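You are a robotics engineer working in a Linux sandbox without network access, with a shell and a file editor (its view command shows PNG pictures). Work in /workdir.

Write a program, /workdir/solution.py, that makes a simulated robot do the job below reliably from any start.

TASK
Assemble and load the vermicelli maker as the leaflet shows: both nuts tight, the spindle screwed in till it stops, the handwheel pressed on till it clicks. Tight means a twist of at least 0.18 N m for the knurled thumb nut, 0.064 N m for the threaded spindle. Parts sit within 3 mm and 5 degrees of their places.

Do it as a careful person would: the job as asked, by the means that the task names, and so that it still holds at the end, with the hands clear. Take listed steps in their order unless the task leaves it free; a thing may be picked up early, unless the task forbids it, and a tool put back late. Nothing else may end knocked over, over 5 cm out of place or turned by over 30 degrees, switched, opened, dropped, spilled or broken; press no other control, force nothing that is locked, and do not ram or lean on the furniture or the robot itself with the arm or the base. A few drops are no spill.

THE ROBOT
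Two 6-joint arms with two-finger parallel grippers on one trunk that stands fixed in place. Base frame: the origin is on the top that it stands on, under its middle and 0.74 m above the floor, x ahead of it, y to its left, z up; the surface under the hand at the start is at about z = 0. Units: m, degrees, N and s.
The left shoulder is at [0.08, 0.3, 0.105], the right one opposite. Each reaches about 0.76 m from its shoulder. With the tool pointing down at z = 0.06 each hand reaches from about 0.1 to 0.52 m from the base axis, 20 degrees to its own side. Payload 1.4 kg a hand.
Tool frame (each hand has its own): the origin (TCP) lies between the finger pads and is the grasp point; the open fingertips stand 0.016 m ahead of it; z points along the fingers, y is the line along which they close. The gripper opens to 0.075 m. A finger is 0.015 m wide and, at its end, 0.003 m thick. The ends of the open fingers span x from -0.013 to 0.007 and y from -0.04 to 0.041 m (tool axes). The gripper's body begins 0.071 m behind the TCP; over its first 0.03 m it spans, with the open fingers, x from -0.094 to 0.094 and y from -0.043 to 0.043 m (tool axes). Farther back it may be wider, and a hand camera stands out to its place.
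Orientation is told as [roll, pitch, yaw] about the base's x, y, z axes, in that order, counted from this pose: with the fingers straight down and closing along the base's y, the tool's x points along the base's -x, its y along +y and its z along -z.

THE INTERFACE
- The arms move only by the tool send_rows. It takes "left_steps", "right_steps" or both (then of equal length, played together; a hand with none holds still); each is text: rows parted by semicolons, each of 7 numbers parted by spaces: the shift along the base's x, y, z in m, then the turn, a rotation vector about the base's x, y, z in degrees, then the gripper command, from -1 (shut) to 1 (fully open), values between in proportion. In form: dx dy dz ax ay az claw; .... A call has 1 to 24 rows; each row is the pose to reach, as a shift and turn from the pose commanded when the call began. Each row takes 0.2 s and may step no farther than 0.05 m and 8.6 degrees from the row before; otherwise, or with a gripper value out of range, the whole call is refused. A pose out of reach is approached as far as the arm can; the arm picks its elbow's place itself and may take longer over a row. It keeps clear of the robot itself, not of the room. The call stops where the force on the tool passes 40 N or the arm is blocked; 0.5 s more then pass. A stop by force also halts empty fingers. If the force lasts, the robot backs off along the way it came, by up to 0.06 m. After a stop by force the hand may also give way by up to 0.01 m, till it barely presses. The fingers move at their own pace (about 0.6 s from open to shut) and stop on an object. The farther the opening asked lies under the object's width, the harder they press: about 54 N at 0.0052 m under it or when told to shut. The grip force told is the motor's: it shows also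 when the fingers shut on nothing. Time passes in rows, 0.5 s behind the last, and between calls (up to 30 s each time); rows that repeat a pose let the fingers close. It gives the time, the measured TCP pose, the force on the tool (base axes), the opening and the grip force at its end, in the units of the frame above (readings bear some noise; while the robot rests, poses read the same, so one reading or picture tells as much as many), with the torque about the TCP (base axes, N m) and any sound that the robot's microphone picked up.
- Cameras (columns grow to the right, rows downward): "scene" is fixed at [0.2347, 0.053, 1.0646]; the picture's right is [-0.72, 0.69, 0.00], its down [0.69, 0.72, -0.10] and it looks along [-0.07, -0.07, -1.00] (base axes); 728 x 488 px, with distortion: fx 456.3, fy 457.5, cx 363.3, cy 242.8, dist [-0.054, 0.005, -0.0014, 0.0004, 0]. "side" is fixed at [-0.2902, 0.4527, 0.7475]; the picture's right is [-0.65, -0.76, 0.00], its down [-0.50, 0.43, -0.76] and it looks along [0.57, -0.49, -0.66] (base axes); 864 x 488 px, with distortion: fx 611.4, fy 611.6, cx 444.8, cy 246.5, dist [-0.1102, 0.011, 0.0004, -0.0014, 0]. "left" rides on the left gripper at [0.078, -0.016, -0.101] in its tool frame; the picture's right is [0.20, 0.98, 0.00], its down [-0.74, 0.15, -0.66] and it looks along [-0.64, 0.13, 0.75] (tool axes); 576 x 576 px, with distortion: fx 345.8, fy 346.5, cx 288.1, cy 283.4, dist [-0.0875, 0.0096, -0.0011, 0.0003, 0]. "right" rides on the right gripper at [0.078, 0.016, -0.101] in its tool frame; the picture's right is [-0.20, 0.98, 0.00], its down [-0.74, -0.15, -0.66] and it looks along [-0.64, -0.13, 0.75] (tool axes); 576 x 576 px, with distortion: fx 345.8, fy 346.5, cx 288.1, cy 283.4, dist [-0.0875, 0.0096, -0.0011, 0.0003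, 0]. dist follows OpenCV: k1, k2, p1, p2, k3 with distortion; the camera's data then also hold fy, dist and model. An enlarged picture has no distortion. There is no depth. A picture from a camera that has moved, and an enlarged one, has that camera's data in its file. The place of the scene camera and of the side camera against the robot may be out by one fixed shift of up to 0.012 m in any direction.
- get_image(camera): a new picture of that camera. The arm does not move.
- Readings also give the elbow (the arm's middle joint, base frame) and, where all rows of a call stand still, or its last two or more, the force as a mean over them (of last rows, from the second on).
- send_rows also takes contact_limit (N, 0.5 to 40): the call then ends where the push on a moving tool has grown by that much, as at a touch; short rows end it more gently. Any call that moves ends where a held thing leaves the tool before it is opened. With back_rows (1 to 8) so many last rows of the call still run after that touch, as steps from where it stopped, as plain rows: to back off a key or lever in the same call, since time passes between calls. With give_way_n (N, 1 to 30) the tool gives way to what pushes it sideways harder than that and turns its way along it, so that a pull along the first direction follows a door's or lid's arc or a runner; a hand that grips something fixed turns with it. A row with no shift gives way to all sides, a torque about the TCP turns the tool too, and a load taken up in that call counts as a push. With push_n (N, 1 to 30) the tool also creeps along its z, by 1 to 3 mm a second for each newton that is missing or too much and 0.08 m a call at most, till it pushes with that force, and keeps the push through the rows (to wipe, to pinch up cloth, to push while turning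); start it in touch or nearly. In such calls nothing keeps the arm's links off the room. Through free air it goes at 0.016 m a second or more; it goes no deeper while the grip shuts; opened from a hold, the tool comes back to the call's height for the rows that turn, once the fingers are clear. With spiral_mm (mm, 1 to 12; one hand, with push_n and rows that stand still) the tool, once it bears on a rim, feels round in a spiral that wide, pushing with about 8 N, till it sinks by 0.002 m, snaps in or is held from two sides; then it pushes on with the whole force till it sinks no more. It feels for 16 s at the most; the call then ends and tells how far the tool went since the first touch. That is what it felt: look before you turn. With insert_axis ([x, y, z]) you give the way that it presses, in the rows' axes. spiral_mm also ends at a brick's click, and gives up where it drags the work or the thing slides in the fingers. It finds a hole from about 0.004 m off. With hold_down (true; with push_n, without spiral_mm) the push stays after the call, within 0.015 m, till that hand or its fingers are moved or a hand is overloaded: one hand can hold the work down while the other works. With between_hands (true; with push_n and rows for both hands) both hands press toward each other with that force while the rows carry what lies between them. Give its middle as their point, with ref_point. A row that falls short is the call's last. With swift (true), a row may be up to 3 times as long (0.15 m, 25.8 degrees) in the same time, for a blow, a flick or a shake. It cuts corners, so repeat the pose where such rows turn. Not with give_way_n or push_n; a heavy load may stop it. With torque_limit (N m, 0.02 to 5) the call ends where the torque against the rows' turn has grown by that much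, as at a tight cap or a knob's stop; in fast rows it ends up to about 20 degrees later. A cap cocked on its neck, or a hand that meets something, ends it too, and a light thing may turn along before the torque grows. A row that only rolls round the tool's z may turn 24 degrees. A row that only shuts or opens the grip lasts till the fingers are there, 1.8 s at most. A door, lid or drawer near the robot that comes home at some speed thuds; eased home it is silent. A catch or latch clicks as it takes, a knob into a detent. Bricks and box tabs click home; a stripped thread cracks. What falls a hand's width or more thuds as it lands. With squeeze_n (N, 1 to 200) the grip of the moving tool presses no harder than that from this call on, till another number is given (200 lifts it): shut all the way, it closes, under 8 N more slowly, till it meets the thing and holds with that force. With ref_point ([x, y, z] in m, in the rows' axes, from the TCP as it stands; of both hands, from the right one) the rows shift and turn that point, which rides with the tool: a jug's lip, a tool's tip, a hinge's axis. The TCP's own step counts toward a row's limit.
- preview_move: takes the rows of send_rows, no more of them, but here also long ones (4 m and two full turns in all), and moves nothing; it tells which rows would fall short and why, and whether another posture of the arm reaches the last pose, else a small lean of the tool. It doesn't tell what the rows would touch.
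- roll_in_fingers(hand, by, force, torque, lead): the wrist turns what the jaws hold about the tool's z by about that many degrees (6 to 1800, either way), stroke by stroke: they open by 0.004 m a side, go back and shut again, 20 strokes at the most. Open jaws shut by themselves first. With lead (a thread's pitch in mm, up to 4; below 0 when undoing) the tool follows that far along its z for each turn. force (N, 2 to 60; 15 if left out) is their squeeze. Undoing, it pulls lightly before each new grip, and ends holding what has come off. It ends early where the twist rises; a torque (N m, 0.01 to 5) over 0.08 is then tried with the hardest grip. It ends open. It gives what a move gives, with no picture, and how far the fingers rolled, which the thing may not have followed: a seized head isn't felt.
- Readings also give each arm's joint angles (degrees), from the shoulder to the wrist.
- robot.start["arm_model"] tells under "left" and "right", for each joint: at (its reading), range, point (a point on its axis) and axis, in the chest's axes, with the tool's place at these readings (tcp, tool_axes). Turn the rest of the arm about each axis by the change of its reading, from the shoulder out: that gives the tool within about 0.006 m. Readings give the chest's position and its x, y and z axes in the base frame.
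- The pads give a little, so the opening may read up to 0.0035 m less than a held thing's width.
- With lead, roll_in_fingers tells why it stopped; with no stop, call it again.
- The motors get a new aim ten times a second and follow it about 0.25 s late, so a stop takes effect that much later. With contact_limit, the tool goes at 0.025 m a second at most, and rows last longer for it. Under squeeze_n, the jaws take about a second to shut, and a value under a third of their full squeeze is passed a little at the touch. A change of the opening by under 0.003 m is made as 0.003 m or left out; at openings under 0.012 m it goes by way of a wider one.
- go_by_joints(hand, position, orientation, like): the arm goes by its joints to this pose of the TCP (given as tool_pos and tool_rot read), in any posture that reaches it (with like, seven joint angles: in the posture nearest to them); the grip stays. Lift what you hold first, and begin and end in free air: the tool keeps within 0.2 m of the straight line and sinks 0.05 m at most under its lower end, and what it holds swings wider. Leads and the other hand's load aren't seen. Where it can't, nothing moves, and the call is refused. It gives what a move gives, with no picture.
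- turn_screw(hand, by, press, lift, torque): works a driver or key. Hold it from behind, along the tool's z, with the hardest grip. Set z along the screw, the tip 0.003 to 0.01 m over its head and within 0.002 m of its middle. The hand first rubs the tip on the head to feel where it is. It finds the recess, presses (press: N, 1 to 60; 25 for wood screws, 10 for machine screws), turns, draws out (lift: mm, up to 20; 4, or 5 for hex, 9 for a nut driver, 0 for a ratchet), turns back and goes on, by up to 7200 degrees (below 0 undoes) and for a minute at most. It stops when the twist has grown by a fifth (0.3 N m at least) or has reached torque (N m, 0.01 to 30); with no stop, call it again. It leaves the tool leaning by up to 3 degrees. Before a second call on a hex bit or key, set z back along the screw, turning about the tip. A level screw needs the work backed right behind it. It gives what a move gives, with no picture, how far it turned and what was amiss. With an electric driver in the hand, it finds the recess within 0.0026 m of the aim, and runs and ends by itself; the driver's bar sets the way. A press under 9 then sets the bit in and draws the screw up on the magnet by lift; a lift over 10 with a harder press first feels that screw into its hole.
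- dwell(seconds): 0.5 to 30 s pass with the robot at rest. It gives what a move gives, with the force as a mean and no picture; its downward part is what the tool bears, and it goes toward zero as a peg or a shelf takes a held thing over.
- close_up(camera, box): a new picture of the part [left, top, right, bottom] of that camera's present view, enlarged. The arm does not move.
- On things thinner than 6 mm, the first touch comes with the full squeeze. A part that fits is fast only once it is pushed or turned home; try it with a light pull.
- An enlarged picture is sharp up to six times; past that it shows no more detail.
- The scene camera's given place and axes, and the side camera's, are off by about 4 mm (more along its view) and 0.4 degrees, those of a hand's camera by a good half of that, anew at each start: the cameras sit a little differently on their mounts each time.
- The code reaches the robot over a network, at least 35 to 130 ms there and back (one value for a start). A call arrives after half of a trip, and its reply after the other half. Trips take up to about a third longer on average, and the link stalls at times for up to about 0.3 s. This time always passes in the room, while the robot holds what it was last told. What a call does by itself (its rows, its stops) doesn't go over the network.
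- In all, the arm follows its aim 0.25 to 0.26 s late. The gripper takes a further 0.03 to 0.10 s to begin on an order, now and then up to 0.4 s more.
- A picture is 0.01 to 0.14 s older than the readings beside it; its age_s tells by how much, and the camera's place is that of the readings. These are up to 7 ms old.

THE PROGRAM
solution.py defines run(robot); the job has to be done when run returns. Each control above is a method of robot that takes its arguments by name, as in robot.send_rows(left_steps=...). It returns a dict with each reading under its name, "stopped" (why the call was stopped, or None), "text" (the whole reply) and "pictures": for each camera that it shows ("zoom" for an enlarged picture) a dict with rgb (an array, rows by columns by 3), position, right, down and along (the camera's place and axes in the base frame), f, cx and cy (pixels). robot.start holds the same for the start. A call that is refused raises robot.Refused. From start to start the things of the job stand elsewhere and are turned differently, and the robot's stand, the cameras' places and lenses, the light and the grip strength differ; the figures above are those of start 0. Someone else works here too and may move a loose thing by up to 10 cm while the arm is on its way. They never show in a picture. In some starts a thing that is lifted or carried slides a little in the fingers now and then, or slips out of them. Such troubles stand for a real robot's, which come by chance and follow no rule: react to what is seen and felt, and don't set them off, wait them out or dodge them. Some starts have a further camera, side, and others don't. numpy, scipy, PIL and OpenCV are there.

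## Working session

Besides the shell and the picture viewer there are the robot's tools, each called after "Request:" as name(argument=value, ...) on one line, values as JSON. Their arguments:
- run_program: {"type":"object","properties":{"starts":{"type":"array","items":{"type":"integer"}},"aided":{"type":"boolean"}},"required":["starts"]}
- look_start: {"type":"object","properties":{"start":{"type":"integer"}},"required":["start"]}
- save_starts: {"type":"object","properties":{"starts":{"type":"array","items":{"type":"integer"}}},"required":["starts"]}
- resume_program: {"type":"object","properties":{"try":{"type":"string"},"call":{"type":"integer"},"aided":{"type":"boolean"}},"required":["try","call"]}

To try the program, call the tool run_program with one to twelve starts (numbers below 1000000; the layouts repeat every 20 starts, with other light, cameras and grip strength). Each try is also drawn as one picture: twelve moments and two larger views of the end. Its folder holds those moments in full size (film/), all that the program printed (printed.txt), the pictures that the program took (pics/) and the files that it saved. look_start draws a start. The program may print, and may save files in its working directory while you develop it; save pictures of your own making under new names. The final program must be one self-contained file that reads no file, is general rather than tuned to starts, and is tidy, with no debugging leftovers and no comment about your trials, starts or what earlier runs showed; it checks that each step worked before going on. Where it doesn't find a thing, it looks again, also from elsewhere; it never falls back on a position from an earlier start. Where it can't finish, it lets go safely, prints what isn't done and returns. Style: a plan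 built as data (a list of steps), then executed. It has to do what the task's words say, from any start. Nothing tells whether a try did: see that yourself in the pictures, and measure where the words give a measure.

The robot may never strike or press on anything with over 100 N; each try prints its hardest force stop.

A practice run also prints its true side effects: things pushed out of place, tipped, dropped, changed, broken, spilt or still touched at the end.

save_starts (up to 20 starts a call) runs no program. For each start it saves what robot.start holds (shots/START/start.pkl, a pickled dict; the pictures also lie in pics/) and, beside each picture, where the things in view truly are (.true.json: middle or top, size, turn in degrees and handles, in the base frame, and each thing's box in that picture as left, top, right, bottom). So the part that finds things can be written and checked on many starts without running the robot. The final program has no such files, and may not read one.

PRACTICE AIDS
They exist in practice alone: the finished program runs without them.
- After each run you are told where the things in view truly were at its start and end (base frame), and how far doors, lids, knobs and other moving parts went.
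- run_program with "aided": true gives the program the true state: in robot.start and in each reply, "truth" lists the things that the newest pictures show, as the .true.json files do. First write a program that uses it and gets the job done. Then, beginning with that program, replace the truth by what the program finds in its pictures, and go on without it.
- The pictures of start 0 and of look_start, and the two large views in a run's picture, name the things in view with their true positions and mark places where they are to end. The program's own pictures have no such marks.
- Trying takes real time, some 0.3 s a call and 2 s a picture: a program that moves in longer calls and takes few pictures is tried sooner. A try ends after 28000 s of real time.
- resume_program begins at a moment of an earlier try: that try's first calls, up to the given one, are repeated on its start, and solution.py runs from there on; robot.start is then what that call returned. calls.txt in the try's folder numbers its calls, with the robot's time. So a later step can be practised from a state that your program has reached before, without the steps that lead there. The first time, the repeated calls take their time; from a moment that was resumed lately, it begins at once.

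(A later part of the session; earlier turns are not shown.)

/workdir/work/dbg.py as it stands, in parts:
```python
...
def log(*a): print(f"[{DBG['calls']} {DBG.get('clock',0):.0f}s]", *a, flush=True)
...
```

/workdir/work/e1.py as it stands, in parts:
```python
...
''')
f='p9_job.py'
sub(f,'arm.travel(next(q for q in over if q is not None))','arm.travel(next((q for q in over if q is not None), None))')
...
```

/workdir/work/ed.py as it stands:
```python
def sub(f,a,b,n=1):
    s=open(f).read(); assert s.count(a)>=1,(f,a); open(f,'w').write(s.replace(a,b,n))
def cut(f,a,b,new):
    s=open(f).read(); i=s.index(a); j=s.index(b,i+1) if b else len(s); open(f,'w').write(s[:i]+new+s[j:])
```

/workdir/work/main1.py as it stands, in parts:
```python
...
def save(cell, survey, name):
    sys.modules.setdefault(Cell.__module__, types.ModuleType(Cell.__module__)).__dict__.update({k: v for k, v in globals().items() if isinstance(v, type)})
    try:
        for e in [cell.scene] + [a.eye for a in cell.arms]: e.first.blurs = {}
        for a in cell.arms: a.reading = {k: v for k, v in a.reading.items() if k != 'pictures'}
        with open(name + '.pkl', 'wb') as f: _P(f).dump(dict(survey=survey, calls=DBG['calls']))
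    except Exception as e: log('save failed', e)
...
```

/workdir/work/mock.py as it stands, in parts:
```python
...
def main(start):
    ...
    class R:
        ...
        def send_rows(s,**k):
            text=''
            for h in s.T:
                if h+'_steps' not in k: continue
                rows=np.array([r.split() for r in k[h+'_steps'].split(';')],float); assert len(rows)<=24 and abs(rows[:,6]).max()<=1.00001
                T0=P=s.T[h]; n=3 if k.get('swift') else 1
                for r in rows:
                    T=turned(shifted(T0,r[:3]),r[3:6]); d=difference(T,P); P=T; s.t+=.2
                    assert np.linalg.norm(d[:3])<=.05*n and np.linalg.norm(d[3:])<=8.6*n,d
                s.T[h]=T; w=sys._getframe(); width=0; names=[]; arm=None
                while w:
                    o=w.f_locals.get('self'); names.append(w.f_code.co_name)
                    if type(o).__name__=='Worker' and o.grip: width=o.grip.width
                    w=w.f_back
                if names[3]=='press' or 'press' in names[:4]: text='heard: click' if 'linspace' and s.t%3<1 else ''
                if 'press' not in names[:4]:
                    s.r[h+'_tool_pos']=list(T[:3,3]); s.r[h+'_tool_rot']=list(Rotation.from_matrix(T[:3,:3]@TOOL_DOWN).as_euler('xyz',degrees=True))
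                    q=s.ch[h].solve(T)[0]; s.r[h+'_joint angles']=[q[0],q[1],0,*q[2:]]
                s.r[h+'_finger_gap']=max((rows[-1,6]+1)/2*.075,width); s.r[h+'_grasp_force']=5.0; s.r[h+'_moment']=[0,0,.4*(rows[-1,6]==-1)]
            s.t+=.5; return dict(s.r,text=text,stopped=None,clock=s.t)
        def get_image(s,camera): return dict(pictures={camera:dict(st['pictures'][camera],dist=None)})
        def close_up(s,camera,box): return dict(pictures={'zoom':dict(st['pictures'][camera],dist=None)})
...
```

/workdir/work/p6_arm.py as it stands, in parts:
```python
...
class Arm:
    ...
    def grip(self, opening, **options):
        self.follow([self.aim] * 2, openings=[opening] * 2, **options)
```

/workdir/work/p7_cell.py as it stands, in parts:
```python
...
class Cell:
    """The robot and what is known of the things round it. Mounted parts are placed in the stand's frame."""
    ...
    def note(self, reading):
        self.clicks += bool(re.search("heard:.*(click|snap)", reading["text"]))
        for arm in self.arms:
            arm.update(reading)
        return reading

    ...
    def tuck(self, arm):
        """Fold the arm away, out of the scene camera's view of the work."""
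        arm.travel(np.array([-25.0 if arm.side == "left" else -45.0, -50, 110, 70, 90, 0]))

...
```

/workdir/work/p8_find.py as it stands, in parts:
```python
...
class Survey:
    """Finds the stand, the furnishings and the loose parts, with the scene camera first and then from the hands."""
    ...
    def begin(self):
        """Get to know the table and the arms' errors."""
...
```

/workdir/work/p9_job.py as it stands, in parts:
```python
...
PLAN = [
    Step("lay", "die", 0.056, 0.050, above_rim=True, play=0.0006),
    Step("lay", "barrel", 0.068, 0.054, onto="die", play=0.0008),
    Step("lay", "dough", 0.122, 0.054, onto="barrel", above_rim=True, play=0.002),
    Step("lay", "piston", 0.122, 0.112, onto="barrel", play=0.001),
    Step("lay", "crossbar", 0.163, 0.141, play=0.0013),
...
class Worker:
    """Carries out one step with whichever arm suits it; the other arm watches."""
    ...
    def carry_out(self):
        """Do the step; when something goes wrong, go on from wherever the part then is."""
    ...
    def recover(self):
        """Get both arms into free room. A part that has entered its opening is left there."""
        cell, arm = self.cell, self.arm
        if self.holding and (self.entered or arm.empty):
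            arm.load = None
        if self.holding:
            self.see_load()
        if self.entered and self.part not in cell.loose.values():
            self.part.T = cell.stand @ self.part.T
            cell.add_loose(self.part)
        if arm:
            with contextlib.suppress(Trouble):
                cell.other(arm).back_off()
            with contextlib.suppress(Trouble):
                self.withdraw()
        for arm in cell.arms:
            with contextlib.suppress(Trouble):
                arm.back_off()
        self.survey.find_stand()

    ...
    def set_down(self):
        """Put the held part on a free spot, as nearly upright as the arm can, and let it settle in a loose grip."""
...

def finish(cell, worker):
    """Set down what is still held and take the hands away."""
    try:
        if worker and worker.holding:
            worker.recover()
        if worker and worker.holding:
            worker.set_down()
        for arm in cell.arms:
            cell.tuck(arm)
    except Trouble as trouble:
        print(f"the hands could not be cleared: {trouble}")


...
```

```bash
cd /workdir/work; cat > e2.py <<'E'
from ed import *
sub('p9_job.py','''        cell, arm = self.cell, self.arm
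        if self.holding and (self.entered or arm.empty):
''','''        cell, arm = self.cell, self.arm
        cell.note(cell.robot.dwell(seconds=1.0))
        if self.holding and (self.entered or arm.empty):
''')
cut('p9_job.py','def finish(cell, worker):',None,'''def finish(cell, failed):
    """Take the hands away. A worker that failed first sets down what it still holds."""
    try:
        if failed:
            failed.recover()
            if failed.holding:
                failed.set_down()
        for arm in cell.arms:
            cell.tuck(arm)
    except Trouble as trouble:
        print(f"the hands could not be cleared: {trouble}")


def run(robot):
    cell = Cell(robot)
    survey, worker, todo = Survey(cell), None, list(PLAN)
    try:
        survey.begin()
        while todo:
            log('STEP', todo[0].action, todo[0].part); save(cell, survey, f'before_{len(PLAN) - len(todo)}') #dbg
            worker = Worker(survey, todo[0])
            worker.carry_out()
            cell.last_arm, worker = worker.arm, None
            todo.pop(0)
    except Trouble as trouble:
        print(f"stopped: {trouble}. Not done: " + ", ".join(f"{step.action} the {step.part}" for step in todo))
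    finish(cell, worker)
    if not todo:
        print("the vermicelli maker is assembled and loaded")
''')
sub('mock.py',"        def get_image(s,camera)","        def dwell(s,seconds): return dict(s.r,text='',stopped=None,clock=s.t)\n        def get_image(s,camera)")
sub('mock.py',"width=o.grip.width","width=o.grip.width*(.85 if o.grip.soft else 1)")
E
python3 e2.py; cat dbg.py | head -50; (python3 mock.py 1 > /tmp/o1 2>&1 &); python3 mock.py 8 2>&1 | tail -5; sleep 60; tail -8 /tmp/o1
```

```text
# ================================================================ development only
import pickle, time, os, sys, types
np.set_printoptions(precision=4, suppress=True, linewidth=200)
DBG = dict(calls=0, fits=0)
def mm(v): return np.round(np.asarray(v) * 1e3, 1)
def dd(a, b): return np.round(difference(a, b) * [1e3, 1e3, 1e3, 1, 1, 1], 1)
def log(*a): print(f"[{DBG['calls']} {DBG.get('clock',0):.0f}s]", *a, flush=True)
class Counting:
    def __init__(s, robot): s._r = robot; s.start = robot.start; s.Refused = robot.Refused
    def __getattr__(s, name):
        f = getattr(s._r, name)
        def call(**k):
            DBG['calls'] += 1; t0 = time.time(); r = f(**k); DBG['wall ' + name] = DBG.get('wall ' + name, 0) + time.time() - t0; DBG['n ' + name] = DBG.get('n ' + name, 0) + 1; DBG['clock'] = r.get('clock', DBG.get('clock', 0)); DBG['truth'] = r.get('truth', DBG.get('truth'))
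            if name == 'send_rows':
                extra = [l for l in r['text'].split('\n') if l and not l.startswith(('clock', 'left_', 'right_', 'chest', 'left joints', 'right joints'))]
                if extra: log('  robot:', ' | '.join(extra)[:400])
            return r
        return call
def keep(tag, shape, T, views, blockers=(), **more):
    os.makedirs('fits', exist_ok=True); DBG['fits'] += 1
    for k, v in enumerate(views):
        im = v.rgb.copy()
        for u, w in Outline(shape, T, v, blockers, spacing=6).pixels: cv2.circle(im, (int(u * 16), int(w * 16)), 12, (255, 0, 255), -1, cv2.LINE_AA, 4)
        cv2.imwrite(f"fits/{DBG['calls']:04d}_{DBG['fits']:03d}_{tag}_{k}.jpg", im[:, :, ::-1])
    if tag[:4] in ('see', 'load', 'part') or tag[:3] in ('see',) or tag[:2] == 'id':
        sys.modules.setdefault(Cell.__module__, types.ModuleType(Cell.__module__)).__dict__.update({k: v for k, v in globals().items() if isinstance(v, type)})
        pickle.dump(dict(tag=tag, T=T, views=[dict(rgb=cv2.imencode('.jpg', v.rgb, [1, 97])[1], T=v.T, f=v.f, centre=v.centre) for v in views], blockers=list(blockers), shape=shape, **more), open(f"fits/{DBG['calls']:04d}_{DBG['fits']:03d}_{tag}.pkl", 'wb'))
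STEP lay spindle
STEP screw spindle
STEP press handwheel
the vermicelli maker is assembled and loaded
sim time 906 cpu 88
STEP screw right nut
STEP lay left nut
STEP screw left nut
STEP lay spindle
STEP screw spindle
STEP press handwheel
the vermicelli maker is assembled and loaded
sim time 976 cpu 129
```

```bash
cd /workdir; ls; ls work; ls runs; cat work/build.sh work/final.sh
```

```text
__pycache__
pics
runs
shots
solution.py
start0
work
a.png
all.txt
b.png
build.sh
c.png
cal.pkl
d.png
dbg.py
dev.py
e.png
e1.py
e2.py
ed.py
final.sh
kin.py
m0.png
m12.png
m16.png
m4.png
m8.png
m_a.py
m_all.py
m_b.py
m_c.py
m_d.py
m_dough.py
m_drop.py
m_nut.py
m_sp.py
m_sv.py
main1.py
mock.py
mont.py
old_p8_stub.txt
old_p9.txt
p0_head.txt
p1_geom.py
p2_shape.py
p3_parts.py
p4_view.py
p5_chain.py
p6_arm.py
p7_cell.py
p8_find.py
p9_job.py
probe2.py
probe_lib.py
sheet.py
sv.py
t_arms.py
t_cal.py
t_clear.py
t_col.py
t_d2.py
t_det.py
t_dough.py
t_drop.py
t_err.py
t_f.py
t_g3.py
t_g4.py
t_grip.py
t_grip2.py
t_leaf.py
t_load.py
t_nut.py
t_parts.py
t_plan.py
t_route.py
t_sc.py
t_seat.py
t_see.py
t_self.py
t_self2.py
t_self3.py
t_self4.py
t_self5.py
t_self6.py
t_self7.py
t_slack.py
t_stand.py
t_stud.py
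t_top.py
t_tuck.py
t_x.py
z1.png
z2.png
002_start0
003_start0
004_start6
005_start13
005_start2
005_start6
006_start13
007_start13
008_start0
009_start6
010_start6
011_start6
012_start6
013_start6
014_start6
015_start6
016_start6
017_start6
018_start6
019_start6
020_start6
021_start6
022_start6
023_start21
023_start22
023_start23
023_start28
023_start29
023_start30
023_start33
023_start35
023_start36
023_start39
024_start40
024_start41
024_start42
024_start46
024_start50
025_start61
025_start62
025_start63
025_start64
025_start65
025_start67
025_start69
025_start70
025_start75
025_start76
026_start80
026_start81
026_start84
026_start86
026_start88
026_start91
026_start92
026_start93
026_start94
026_start95
026_start97
026_start98
027_start102
027_start103
027_start107
027_start109
027_start113
027_start119
028_start121
028_start122
#!/bin/bash
# build.sh <main file>: development build
cd /workdir/work
cat p[0-9]_*.py dbg.py main1.py "$1" > ../solution.py
python3 -m py_compile ../solution.py && echo built
#!/bin/bash
# final.sh: tidy build without the development lines
cd /workdir/work
cat p0_head.txt p[0-9]_*.py | grep -v '#dbg$' > ${1:-../solution.py}
python3 -m py_compile ${1:-../solution.py} && echo built
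grep -nE '\b(log|keep|save|mm|dd)\(|DBG' ${1:-../solution.py}
```

```bash
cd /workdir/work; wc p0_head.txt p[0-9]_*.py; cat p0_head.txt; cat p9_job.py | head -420
```

```text
     5     52    281 p0_head.txt
   115    399   3093 p1_geom.py
   203   1142   8830 p2_shape.py
   137    786   5905 p3_parts.py
   183   1268   9714 p4_view.py
   113    672   5479 p5_chain.py
   283   1703  14754 p6_arm.py
   148    901   7814 p7_cell.py
   429   2697  23513 p8_find.py
   824   4690  43069 p9_job.py
  2440  14310 122452 total
"""Assembles and loads the vermicelli maker.

PLAN lists the steps in the leaflet's order. Things are found by laying models of them on the edges in the pictures.
One arm takes each part; both hand cameras measure it against the stand before it goes in and after it is let go.
"""


# ---------------------------------------------------------------- the plan

@dataclass
class Step:
    """One thing to do. Heights are those of the part's foot, in the stand's frame (m, N, N m).

    The part begins to enter at mouth and ends at place; onto names the part that has the opening for it.
    With above_rim the fingers can't follow it in, and it drops the last bit. play is how far it can lie off centre.
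    """
    action: str
    part: str
    mouth: float
    place: float
    side: float = 0.0
    onto: str = None
    above_rim: bool = False
    play: float = 0.0
    pitch: float = 0.0
    twist: float = 0.0
    force: float = 0.0

    @property
    def kind(self):
        return self.part.split()[-1]


PLAN = [
    Step("lay", "die", 0.056, 0.050, above_rim=True, play=0.0006),
    Step("lay", "barrel", 0.068, 0.054, onto="die", play=0.0008),
    Step("lay", "dough", 0.122, 0.054, onto="barrel", above_rim=True, play=0.002),
    Step("lay", "piston", 0.122, 0.112, onto="barrel", play=0.001),
    Step("lay", "crossbar", 0.163, 0.141, play=0.0013),
    Step("lay", "right nut", 0.163, 0.1587, side=-POST / 1000),
    Step("screw", "right nut", 0.1587, 0.151, side=-POST / 1000, pitch=0.00125, twist=0.18),
    Step("lay", "left nut", 0.163, 0.1587, side=POST / 1000),
    Step("screw", "left nut", 0.1587, 0.151, side=POST / 1000, pitch=0.00125, twist=0.18),
    Step("lay", "spindle", 0.157, 0.146, onto="crossbar"),
    Step("screw", "spindle", 0.146, 0.1363, onto="crossbar", pitch=0.00175, twist=0.064),
    Step("press", "handwheel", 0.2303, 0.2163, onto="spindle", force=36.0),
]


# ---------------------------------------------------------------- choosing how to hold a part

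HOVER = 0.005
ENOUGH_ROOM = 0.005
WIDE, NARROW = 0.022, 0.008
LOOSE_SQUEEZE, SOFT_SQUEEZE, FULL_SQUEEZE = 1.0, 3.8, 200.0


@dataclass
class Hold:
    """A way to take a part that lies at T; tool is in the part's frame, worth is mostly the room round the hand (m)."""
    worth: float
    arm: Arm
    grip: Grip
    T: np.ndarray
    tool: np.ndarray


def comfort(arm, joints):
    """A little worth (m) for postures that keep away from the joints' ends."""
    margin = min(arm.chain.margin(q) for q in joints)
    return 0.0002 * min(margin, 12) + 0.0007 * min(margin - 6, 0) - 0.00002 * abs(joints[0][5])


def within_wrist(arm, tool):
    """A quick test that leaves out the attitudes which face the arm's own foot."""
    outward = unit(tool[:2, 3] - arm.chain.base[:2])
    return outward @ tool[:2, 2] > -0.7 and np.hypot(*tool[:2, 2]) - outward @ tool[:2, 0] > -0.4


class Planner:
    """Rates the ways to pick up, put in and set down the part of one step."""

    def __init__(self, cell, step):
        self.cell, self.step, self.shape = cell, step, SHAPES[step.kind]
        self.axis = (0.0, step.side)

    @property
    def centre(self):
        """Where the opening for the part is, in the stand's frame."""
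        under = self.cell.mounted.get(self.step.onto)
        return np.array([*(self.axis if under is None else under.T[:2, 3]), self.step.mouth])

    def near_centre(self, position, within):
        """A position, drawn sideways to within so much of the opening's axis."""
        off = position[:2] - self.centre[:2]
        return np.array([*(self.centre[:2] + unit(off) * min(np.linalg.norm(off), within)), position[2]])

    def lowest(self, grip, held):
        """How deep the hand may carry the part."""
        fingers = apply(inv(held), hand_skin(round(1000 * grip.width), 1, 3))
        over_rim = fingers[np.hypot(*fingers[:, :2].T) < self.shape.high[0] + 0.012, 2].min()
        return max(self.step.place, self.step.mouth - over_rim + 0.0015) if self.step.above_rim else self.step.place

    def placing(self, arm, grip, held, without=()):
        """How well the arm can put the part in, and the tool's pose over the mouth at the best turn about its axis."""
        cell, step, best, reserve = self.cell, self.step, (-np.inf, None), 0.0 if arm.load else 0.012
        obstacles = cell.obstacles(arm, without, with_arm=False)
        centre, lowest = self.centre, self.lowest(grip, held)
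        for spin in (0, 180) if step.kind == "crossbar" else range(-180, 180, 10):
            high, low = (cell.stand @ pose([*centre[:2], z], rot([0, 0, spin])) @ inv(held) for z in (step.mouth + HOVER, lowest))
            joints = arm.reach_all([shifted(high, reserve * UP), low]) if within_wrist(arm, high) else None
            if joints:
                room = min(arm.clearance(q, obstacles, gap=grip.opening(NARROW), spacing=6, loaded=False) for q in joints)
                pushing = arm.chain.margin(arm.chain.bearing(joints[1], apply(cell.stand, centre), -step.force * UP))
                worth = min(room, 0.016) + comfort(arm, joints) + 0.0005 * min(pushing - 3, 0)
                best = max(best, (worth, high), key=lambda o: o[0])
        return best

    def picking(self, arm, grip, T, tool, obstacles):
        """How well the arm can take a part that lies at T."""
        goal = T @ tool
        if goal[2, 2] > -0.45 or not within_wrist(arm, goal):
            return -np.inf
        joints = arm.reach_all([goal, goal @ pose([0, 0, -0.045]), shifted(goal, 0.035 * UP)])
        if not joints:
            return -np.inf
        room = min(arm.clearance(q, obstacles, gap=grip.opening(more), spacing=6)
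                   for q, more in ((joints[0], WIDE), (joints[0], 0.0), (joints[1], WIDE)))
        sights = apply(T, around(self.shape.middle, 0.008))
        hidden = obstacles.hides(sights, apply(goal @ pose([0, 0, -0.035]), arm.mount[:3, 3]), 0.0).mean() if room > ENOUGH_ROOM else 0.0
        lever = abs(np.cross(apply(T, self.shape.middle) - apply(goal, PAD), UP) @ goal[:3, 1]) if grip.soft else 0.0
        return min(room, 0.016) + comfort(arm, joints) - 0.004 * abs(goal[2, 1]) - 0.005 * hidden - 0.8 * lever

    def pickings(self, arm, part, usual):
        """For each grip and lean, usual or not, the best way round the part."""
        obstacles = self.cell.obstacles(arm, [part], with_arm=False)
        ends = [part.T] + [turned(part.T, 180 * part.T[:3, 0], part.middle)] * (part.kind in REVERSIBLE)
        for grip, T in itertools.product(GRIPS[part.kind], ends):
            leans = grip.leans if usual else [lean for lean in range(-170, 181, 10) if lean not in grip.leans]
            for lean, sideways in itertools.product(leans, grip.sideways):
                tools = [grip.tool(spin, lean, sideways) for spin in grip.spins]
                fingers = apply(tools[0], hand_skin(round(1000 * grip.opening(0.006)), arm.mirror, 3))
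                if usual or self.shape.distance(fingers).min() > 0.001:
                    worth, tool = max(((self.picking(arm, grip, T, tool, obstacles), tool) for tool in tools), key=lambda o: o[0])
                    if worth > ENOUGH_ROOM:
                        log('    picking', arm.side, grip.pads, lean, sideways, mm(worth)) if DBG.get('verbose') else None #dbg
                        yield Hold(worth, arm, grip, T, tool)

    def direct_hold(self, part):
        """The hold that suits both the picking and the placing, if there is one."""
        options = []
        arms = sorted(self.cell.arms, key=lambda a: np.linalg.norm(a.chain.base - part.middle))
        for arm, usual in itertools.product(arms, (True, False)):
            for hold in self.pickings(arm, part, usual):
                placing = self.placing(arm, hold.grip, inv(hold.tool), [part])[0] if hold.tool[2, 2] < 0.2 else -np.inf
                if placing > ENOUGH_ROOM:
                    end_on = max(1 - angle(apply(hold.tool, arm.mount[:3, 3]), UP) / 30, 0)
                    manner = 0.003 * hold.tool[2, 2] ** 2 - 0.006 * end_on
                    options.append((min(hold.worth, placing) + 0.2 * (hold.worth + placing) + manner, hold))
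                    log('  hold', arm.side, hold.grip.pads, round(angle(hold.tool[:3, 2], -UP)), mm(hold.worth), mm(placing)) #dbg
            if any(worth > 0.013 for worth, _ in options):
                break
        return max(options, key=lambda o: o[0], default=(0, None))[1]

    def attitudes(self, arm, grip, held):
        """The tool's leans at which it can set the part down, each with the part's pose; the most upright first."""
        hand, options = hand_skin(round(1000 * grip.opening(WIDE)), arm.mirror, 10), []
        for lean in range(-60, 61, 5):
            T = lying_on(self.shape, leaning(0, lean) @ held[:3, :3], np.zeros(3))
            if (apply(T @ inv(held), hand)[:, 2] + fingertip_allowance(hand)).min() > 0.007:
                options.append(T)
        return sorted(options, key=tilt)

    def laying(self, arm, grip, held, without=()):
        """Where the arm can set the part down most nearly upright, or None.

        A part that will not stand is laid across the arm's reach, where the hand can next lean either way over it.
        """
        obstacles, spots = self.cell.obstacles(arm, without, with_arm=False), self.cell.free_spots(arm)
        outline, yaws = self.shape.edges(UP, 0.008)[0], (0, 30, -30, 60, -60, 90, -90)
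        for T, spot, k in itertools.product(self.attitudes(arm, grip, held), spots, range(len(yaws))):
            place = pose(spot, rot([0, 0, heading(spot - arm.chain.base) + yaws[k if tilt(T) < 60 else -1 - k]])) @ T
            tool = place @ inv(held)
            free = obstacles.distance(apply(place, outline) + 0.006 * UP).min() > 0.004
            joints = free and arm.reach_all([tool, shifted(tool, 0.03 * UP), tool @ pose([0, 0, -0.04])])
            if joints and all(arm.clearance(q, obstacles, gap=grip.opening(WIDE), loaded=False) > 0.007 for q in joints):
                return place
        return None

    def turning_hold(self, part):
        """The hold with which a part can be set down most nearly upright, if that is any gain."""
        holds = [hold for arm in self.cell.arms for usual in (True, False) for hold in self.pickings(arm, part, usual)]
        bounds = [min(map(tilt, self.attitudes(hold.arm, hold.grip, inv(hold.tool))), default=180) for hold in holds]
        best, least = None, np.inf
        for bound, hold in sorted(zip(bounds, holds), key=lambda o: o[0] - 1000 * o[1].worth):
            place = self.laying(hold.arm, hold.grip, inv(hold.tool), [part]) if bound - 1000 * hold.worth < least else None
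            if place is not None and tilt(place) < max(tilt(hold.T) - 30, 12) and tilt(place) - 1000 * hold.worth < least:
                best, least = hold, tilt(place) - 1000 * hold.worth
                log('  turning', hold.arm.side, hold.grip.pads, round(angle(hold.tool[:3, 2], -UP)), mm(hold.worth), round(tilt(place)), mm(place[:3, 3])) #dbg
        return best


class Strokes:
    """Turns a part on its thread, stroke by stroke, with the hand swinging about the thread's axis."""

    SQUEEZE_PER_TWIST = 90.0

    def __init__(self, planner, arm):
        self.planner, self.arm, self.cell, step = planner, arm, planner.cell, planner.step
        self.grip = GRIPS[step.kind][0]
        self.open, self.axis = self.grip.opening(0.011), planner.centre[:2]
        obstacles = Group(self.cell.things(without=[self.cell.mounted[step.part]]))
        home = heading(apply(inv(self.cell.stand), arm.chain.base) - planner.centre) + 180
        options = [(-np.inf, None, 0, 0)]
        for lean in range(20, 46, 5):
            self.hold, run = self.grip.tool(0, lean), []
            for spin in home + np.arange(-110, 111, 5):
                joints = [arm.errors.joints(self.tool(spin, z)) for z in (step.place, step.mouth + 0.002)]
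                free = all(margin > 5 for _, margin in joints) and arm.clearance(joints[0][0], obstacles, gap=self.open) > 0.008
                run = run + [spin] if free else []
                if run:
                    options.append((min(run[-1] - run[0], 130) - 0.5 * lean, self.hold, run[-1], max(run[0], run[-1] - 130)))
        self.worth, self.hold, self.first, self.last = max(options, key=lambda o: o[0])
        self.spin = self.middle = (self.first + self.last) / 2
        self.height, self.advance = step.mouth, step.pitch * (self.first - self.last) / 360

    def tool(self, spin, height):
        return self.cell.stand @ pose([*self.axis, height], rot([0, 0, spin])) @ self.hold

    def aim_at(self, T):
        """Take the thread's axis and the part's height from where the part was seen."""
        foot = self.planner.near_centre(T[:3, 3], 0.0028)
        self.axis, self.height = foot[:2], foot[2]

    def arc(self, spin, stride, descent=0.0):
        """Rows that swing the hand on to another turn, sinking on the way."""
        count, rows = int(abs(spin - self.spin) / stride) + 2, [self.arm.aim]
        for turn, z in zip(np.linspace(self.spin, spin, count), self.height - np.linspace(0, descent, count)):
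            rows.append(self.arm.errors.joints(self.tool(turn, z), rows[-1])[0])
        self.spin, self.height = spin, self.height - descent
        return rows[1:]

    def turn(self, count, squeeze):
        """Quick strokes with a light grip, which slips once the part is home."""
        for _ in range(count):
            back = self.arc(self.first, 17)
            forth = self.arc(self.last, 17, np.clip(self.height - self.planner.step.place, 0, self.advance))
            self.arm.follow(back + [back[-1]] + forth, [self.open] * (len(back) + 1) + [0.0] * len(forth), swift=True, squeeze_n=squeeze)
            log('    stroke', mm(self.height), mm(self.arm.gap), self.arm.reading[self.arm.side + '_moment']) #dbg
        self.release()

    def release(self):
        self.arm.grip(self.open)
        self.arm.follow(self.arc(self.middle, 7))

    def resistance(self, count):
        """The torques against a slow turn, as the motors tell them."""
        torques = []
        for _ in range(count):
            self.arm.follow(self.arc(self.spin - 7, 1.0))
            torques.append(self.arm.reading[self.arm.side + "_moment"][2])
        log('    resistance', torques, mm(self.arm.gap), self.arm.reading[self.arm.side + '_grasp_force']) #dbg
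        return torques

    def tighten(self, twist):
        """Turn slowly with a grip that slips at about this twist. Gives the greatest twist felt beyond the arm's friction."""
        self.arm.follow(self.arc(min(self.middle + 38, self.first), 7))
        friction = np.mean(self.resistance(3))
        self.arm.grip(0.0, squeeze_n=self.SQUEEZE_PER_TWIST * twist)
        felt = max(self.resistance(5)) - friction
        self.release()
        return felt


# ---------------------------------------------------------------- carrying out a step

class Worker:
    """Carries out one step with whichever arm suits it; the other arm watches."""

    ATTEMPTS = 10

    def __init__(self, survey, step):
        self.survey, self.cell, self.step = survey, survey.cell, step
        self.planner, self.shape = Planner(survey.cell, step), SHAPES[step.kind]
        self.arm = self.part = self.hold = self.grip = self.last_seen = None
        self.over_stand = self.entered = False
        self.clicks, self.posts = self.cell.clicks, []

    def carry_out(self):
        """Do the step; when something goes wrong, go on from wherever the part then is."""
        for attempt in range(self.ATTEMPTS):
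            try:
                if attempt:
                    self.recover()
                return getattr(self, self.step.action)()
            except Trouble as trouble:
                print(f"{self.step.action} the {self.step.part}: {trouble}")
                log('TROUBLE', trouble) #dbg
        raise Trouble(f"{self.ATTEMPTS} attempts failed")

    @property
    def holding(self):
        return self.arm is not None and self.arm.load is not None

    @property
    def clicked(self):
        return self.cell.clicks > self.clicks

    def recover(self):
        """Get both arms into free room. A part that has entered its opening is left there."""
        cell, arm = self.cell, self.arm
        cell.note(cell.robot.dwell(seconds=1.0))
        if self.holding and (self.entered or arm.empty):
            arm.load = None
        if self.holding:
            self.see_load()
        if self.entered and self.part not in cell.loose.values():
            self.part.T = cell.stand @ self.part.T
            cell.add_loose(self.part)
        if arm:
            with contextlib.suppress(Trouble):
                cell.other(arm).back_off()
            with contextlib.suppress(Trouble):
                self.withdraw()
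        for arm in cell.arms:
            with contextlib.suppress(Trouble):
                arm.back_off()
        self.survey.find_stand()

    def withdraw(self):
        """Draw the empty hand back from the part, or the held part up from the mouth."""
        arm = self.arm
        if not self.holding:
            self.last_seen = arm.T[:3, 3] if self.last_seen is None else self.last_seen
            arm.grip(max(arm.opening, self.grip.opening(NARROW)))
            arm.draw_back(0.03)
        elif np.hypot(*(self.carried[:2, 3] - self.planner.centre[:2])) < 0.02:
            self.rise()

    # ------------------------------------------------ picking up and setting down

    @property
    def look(self):
        """The part's shape as it shows now: the fingers flatten a soft one."""
        if self.holding and self.grip.soft:
            return Squashed(self.shape, self.arm.held[1, :3], np.clip((self.arm.gap + 0.0007) / self.grip.width, 0.7, 1.0))
        return self.shape

    def gripped(self):
        return not self.arm.empty and -0.25 * self.grip.width - 0.001 < self.arm.gap - self.grip.width < 0.004

    def see_part(self, search):
        """Fit the lying part in a new picture of the working hand."""
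        cell, part = self.cell, self.part
        view = self.arm.eye.zoom(around(part.middle, part.radius + search + 0.005))
        blockers = cell.hands(self.arm.eye) + cell.things(without=[part], with_cloth=False)
        prior = stiffness((0.005, 0.005, 0.003), 5.0)

        def best(guesses):
            return max((fit(self.shape, T, [view], prior, blockers, coarse=2) for T in guesses), key=lambda f: f.score)

        found = best(fit(self.shape, part.T, [view], prior, blockers, share * search).T for share in (0.3, 0.6, 1.0))
        if found.score < 0.6 and found.count > 25:
            other = best(identify(part.kind, T, view, blockers, cell.supports()).T for T in (part.T, found.T))
            found = other if other.score > max(found.score + 0.03, 0.65 if angle(other.T[:3, 2], part.T[:3, 2]) > 20 else 0) else found
        log('  see', part.kind, round(found.score, 2), found.count, dd(found.T, part.T), 'z', mm(found.T[2, 3]), 'tilt', round(tilt(found.T), 1)); keep('see' + part.kind, self.shape, found.T, [view], blockers) #dbg
        if found.count > 25:
            if found.score < 0.45:
                self.survey.disproved.append(cell.loose.pop(part.name))
                raise Trouble("it is not where it was")
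            part.T, part.eye = found.T, self.arm.eye

    def see_load(self):
        """Fit the held part in the picture of its own hand. Gives whether it was found there, or is hidden from the camera."""
        arm = self.arm
        T = arm.T @ arm.held
        view = arm.eye.zoom(around(apply(T, self.shape.middle), self.part.radius + 0.012))
        blockers = self.cell.hands(arm.eye, without=arm.load) + self.cell.things(with_cloth=False)
        prior = stiffness((0.003, 0.001, 0.003), (2.0, 8.0, 2.0), arm.T)
        found = fit_in_depth(self.look, T, [view], prior, blockers, view.eye, (-0.005, 0, 0.005))
        if found.score < 0.6 and found.count > 25:
            slid = [fit(self.look, turned(T @ pose([0, 0, -drop]), by * arm.T[:3, 1], apply(arm.T, PAD)), [view], prior, blockers, 0.008)
                    for drop in (0, 0.006, 0.012) for by in range(-90, 91, 15)]
            found = max([found] + [f for f in slid if f.count > 0.6 * found.count], key=lambda f: f.score + 0.08 * (f is found))
        log('  load', self.part.kind, round(found.score, 2), found.count, dd(inv(arm.T) @ found.T, arm.held), 'gap', mm(arm.gap)); keep('load' + self.part.kind, self.look, found.T, [view], blockers) #dbg
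        if found.score > 0.4 and found.count > 25:
            arm.held = inv(arm.T) @ found.T
        return found.score > 0.4 or found.count <= 25

    def sits_well(self):
        """Whether the part is in the fingers much as it was taken."""
        if self.arm.empty:
            raise Trouble("it slipped out of the fingers")
        seen = self.see_load()
        slid = apply(inv(self.arm.held), PAD)[2] - self.grip.pads
        swung = angle(self.arm.held[:3, 2], self.hold.tool[2, :3])
        log('  sits', mm(slid), round(swung)) #dbg
        return seen and self.gripped() and slid < 0.009 and swung < 15

    def suits(self, search, allowance):
        """Look at the lying part. Gives whether the hold still suits it, with so much less room than planned."""
        self.see_part(search)
        obstacles = self.cell.obstacles(self.arm, [self.part], with_arm=False)
        worth = self.planner.picking(self.arm, self.grip, self.part.T, self.hold.tool, obstacles)
        log('  worth', mm(self.hold.worth), mm(worth)) #dbg
        return worth > min(self.hold.worth, 0.012) - allowance

    def take(self, hold):
        """Go to the part, look at it from far and near, and pick it up unless it needs another hold."""
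        cell, arm, part = self.cell, hold.arm, self.part
        self.hold, self.arm, self.grip, part.T = hold, arm, hold.grip, hold.T
        cell.tuck(cell.other(arm))
        arm.grip(self.grip.opening(WIDE))
        over = (arm.reach(hold.T @ hold.tool @ pose([0, 0, -back])) for back in (0.1, 0.08, 0.06, 0.045))
        arm.travel(next((q for q in over if q is not None), None))
        if self.suits(0.016, 0.003):
            arm.glide(part.T @ hold.tool @ pose([0, 0, -0.035]))
            if self.suits(0.007, 0.007):
                self.pick_up(part.T @ hold.tool)

    def close_fingers(self):
        """Grip the part. On a soft one the fingers start afresh until they squash it enough to hold it."""
        arm, grip = self.arm, self.grip
        for attempt in range(5):
            if attempt:
```

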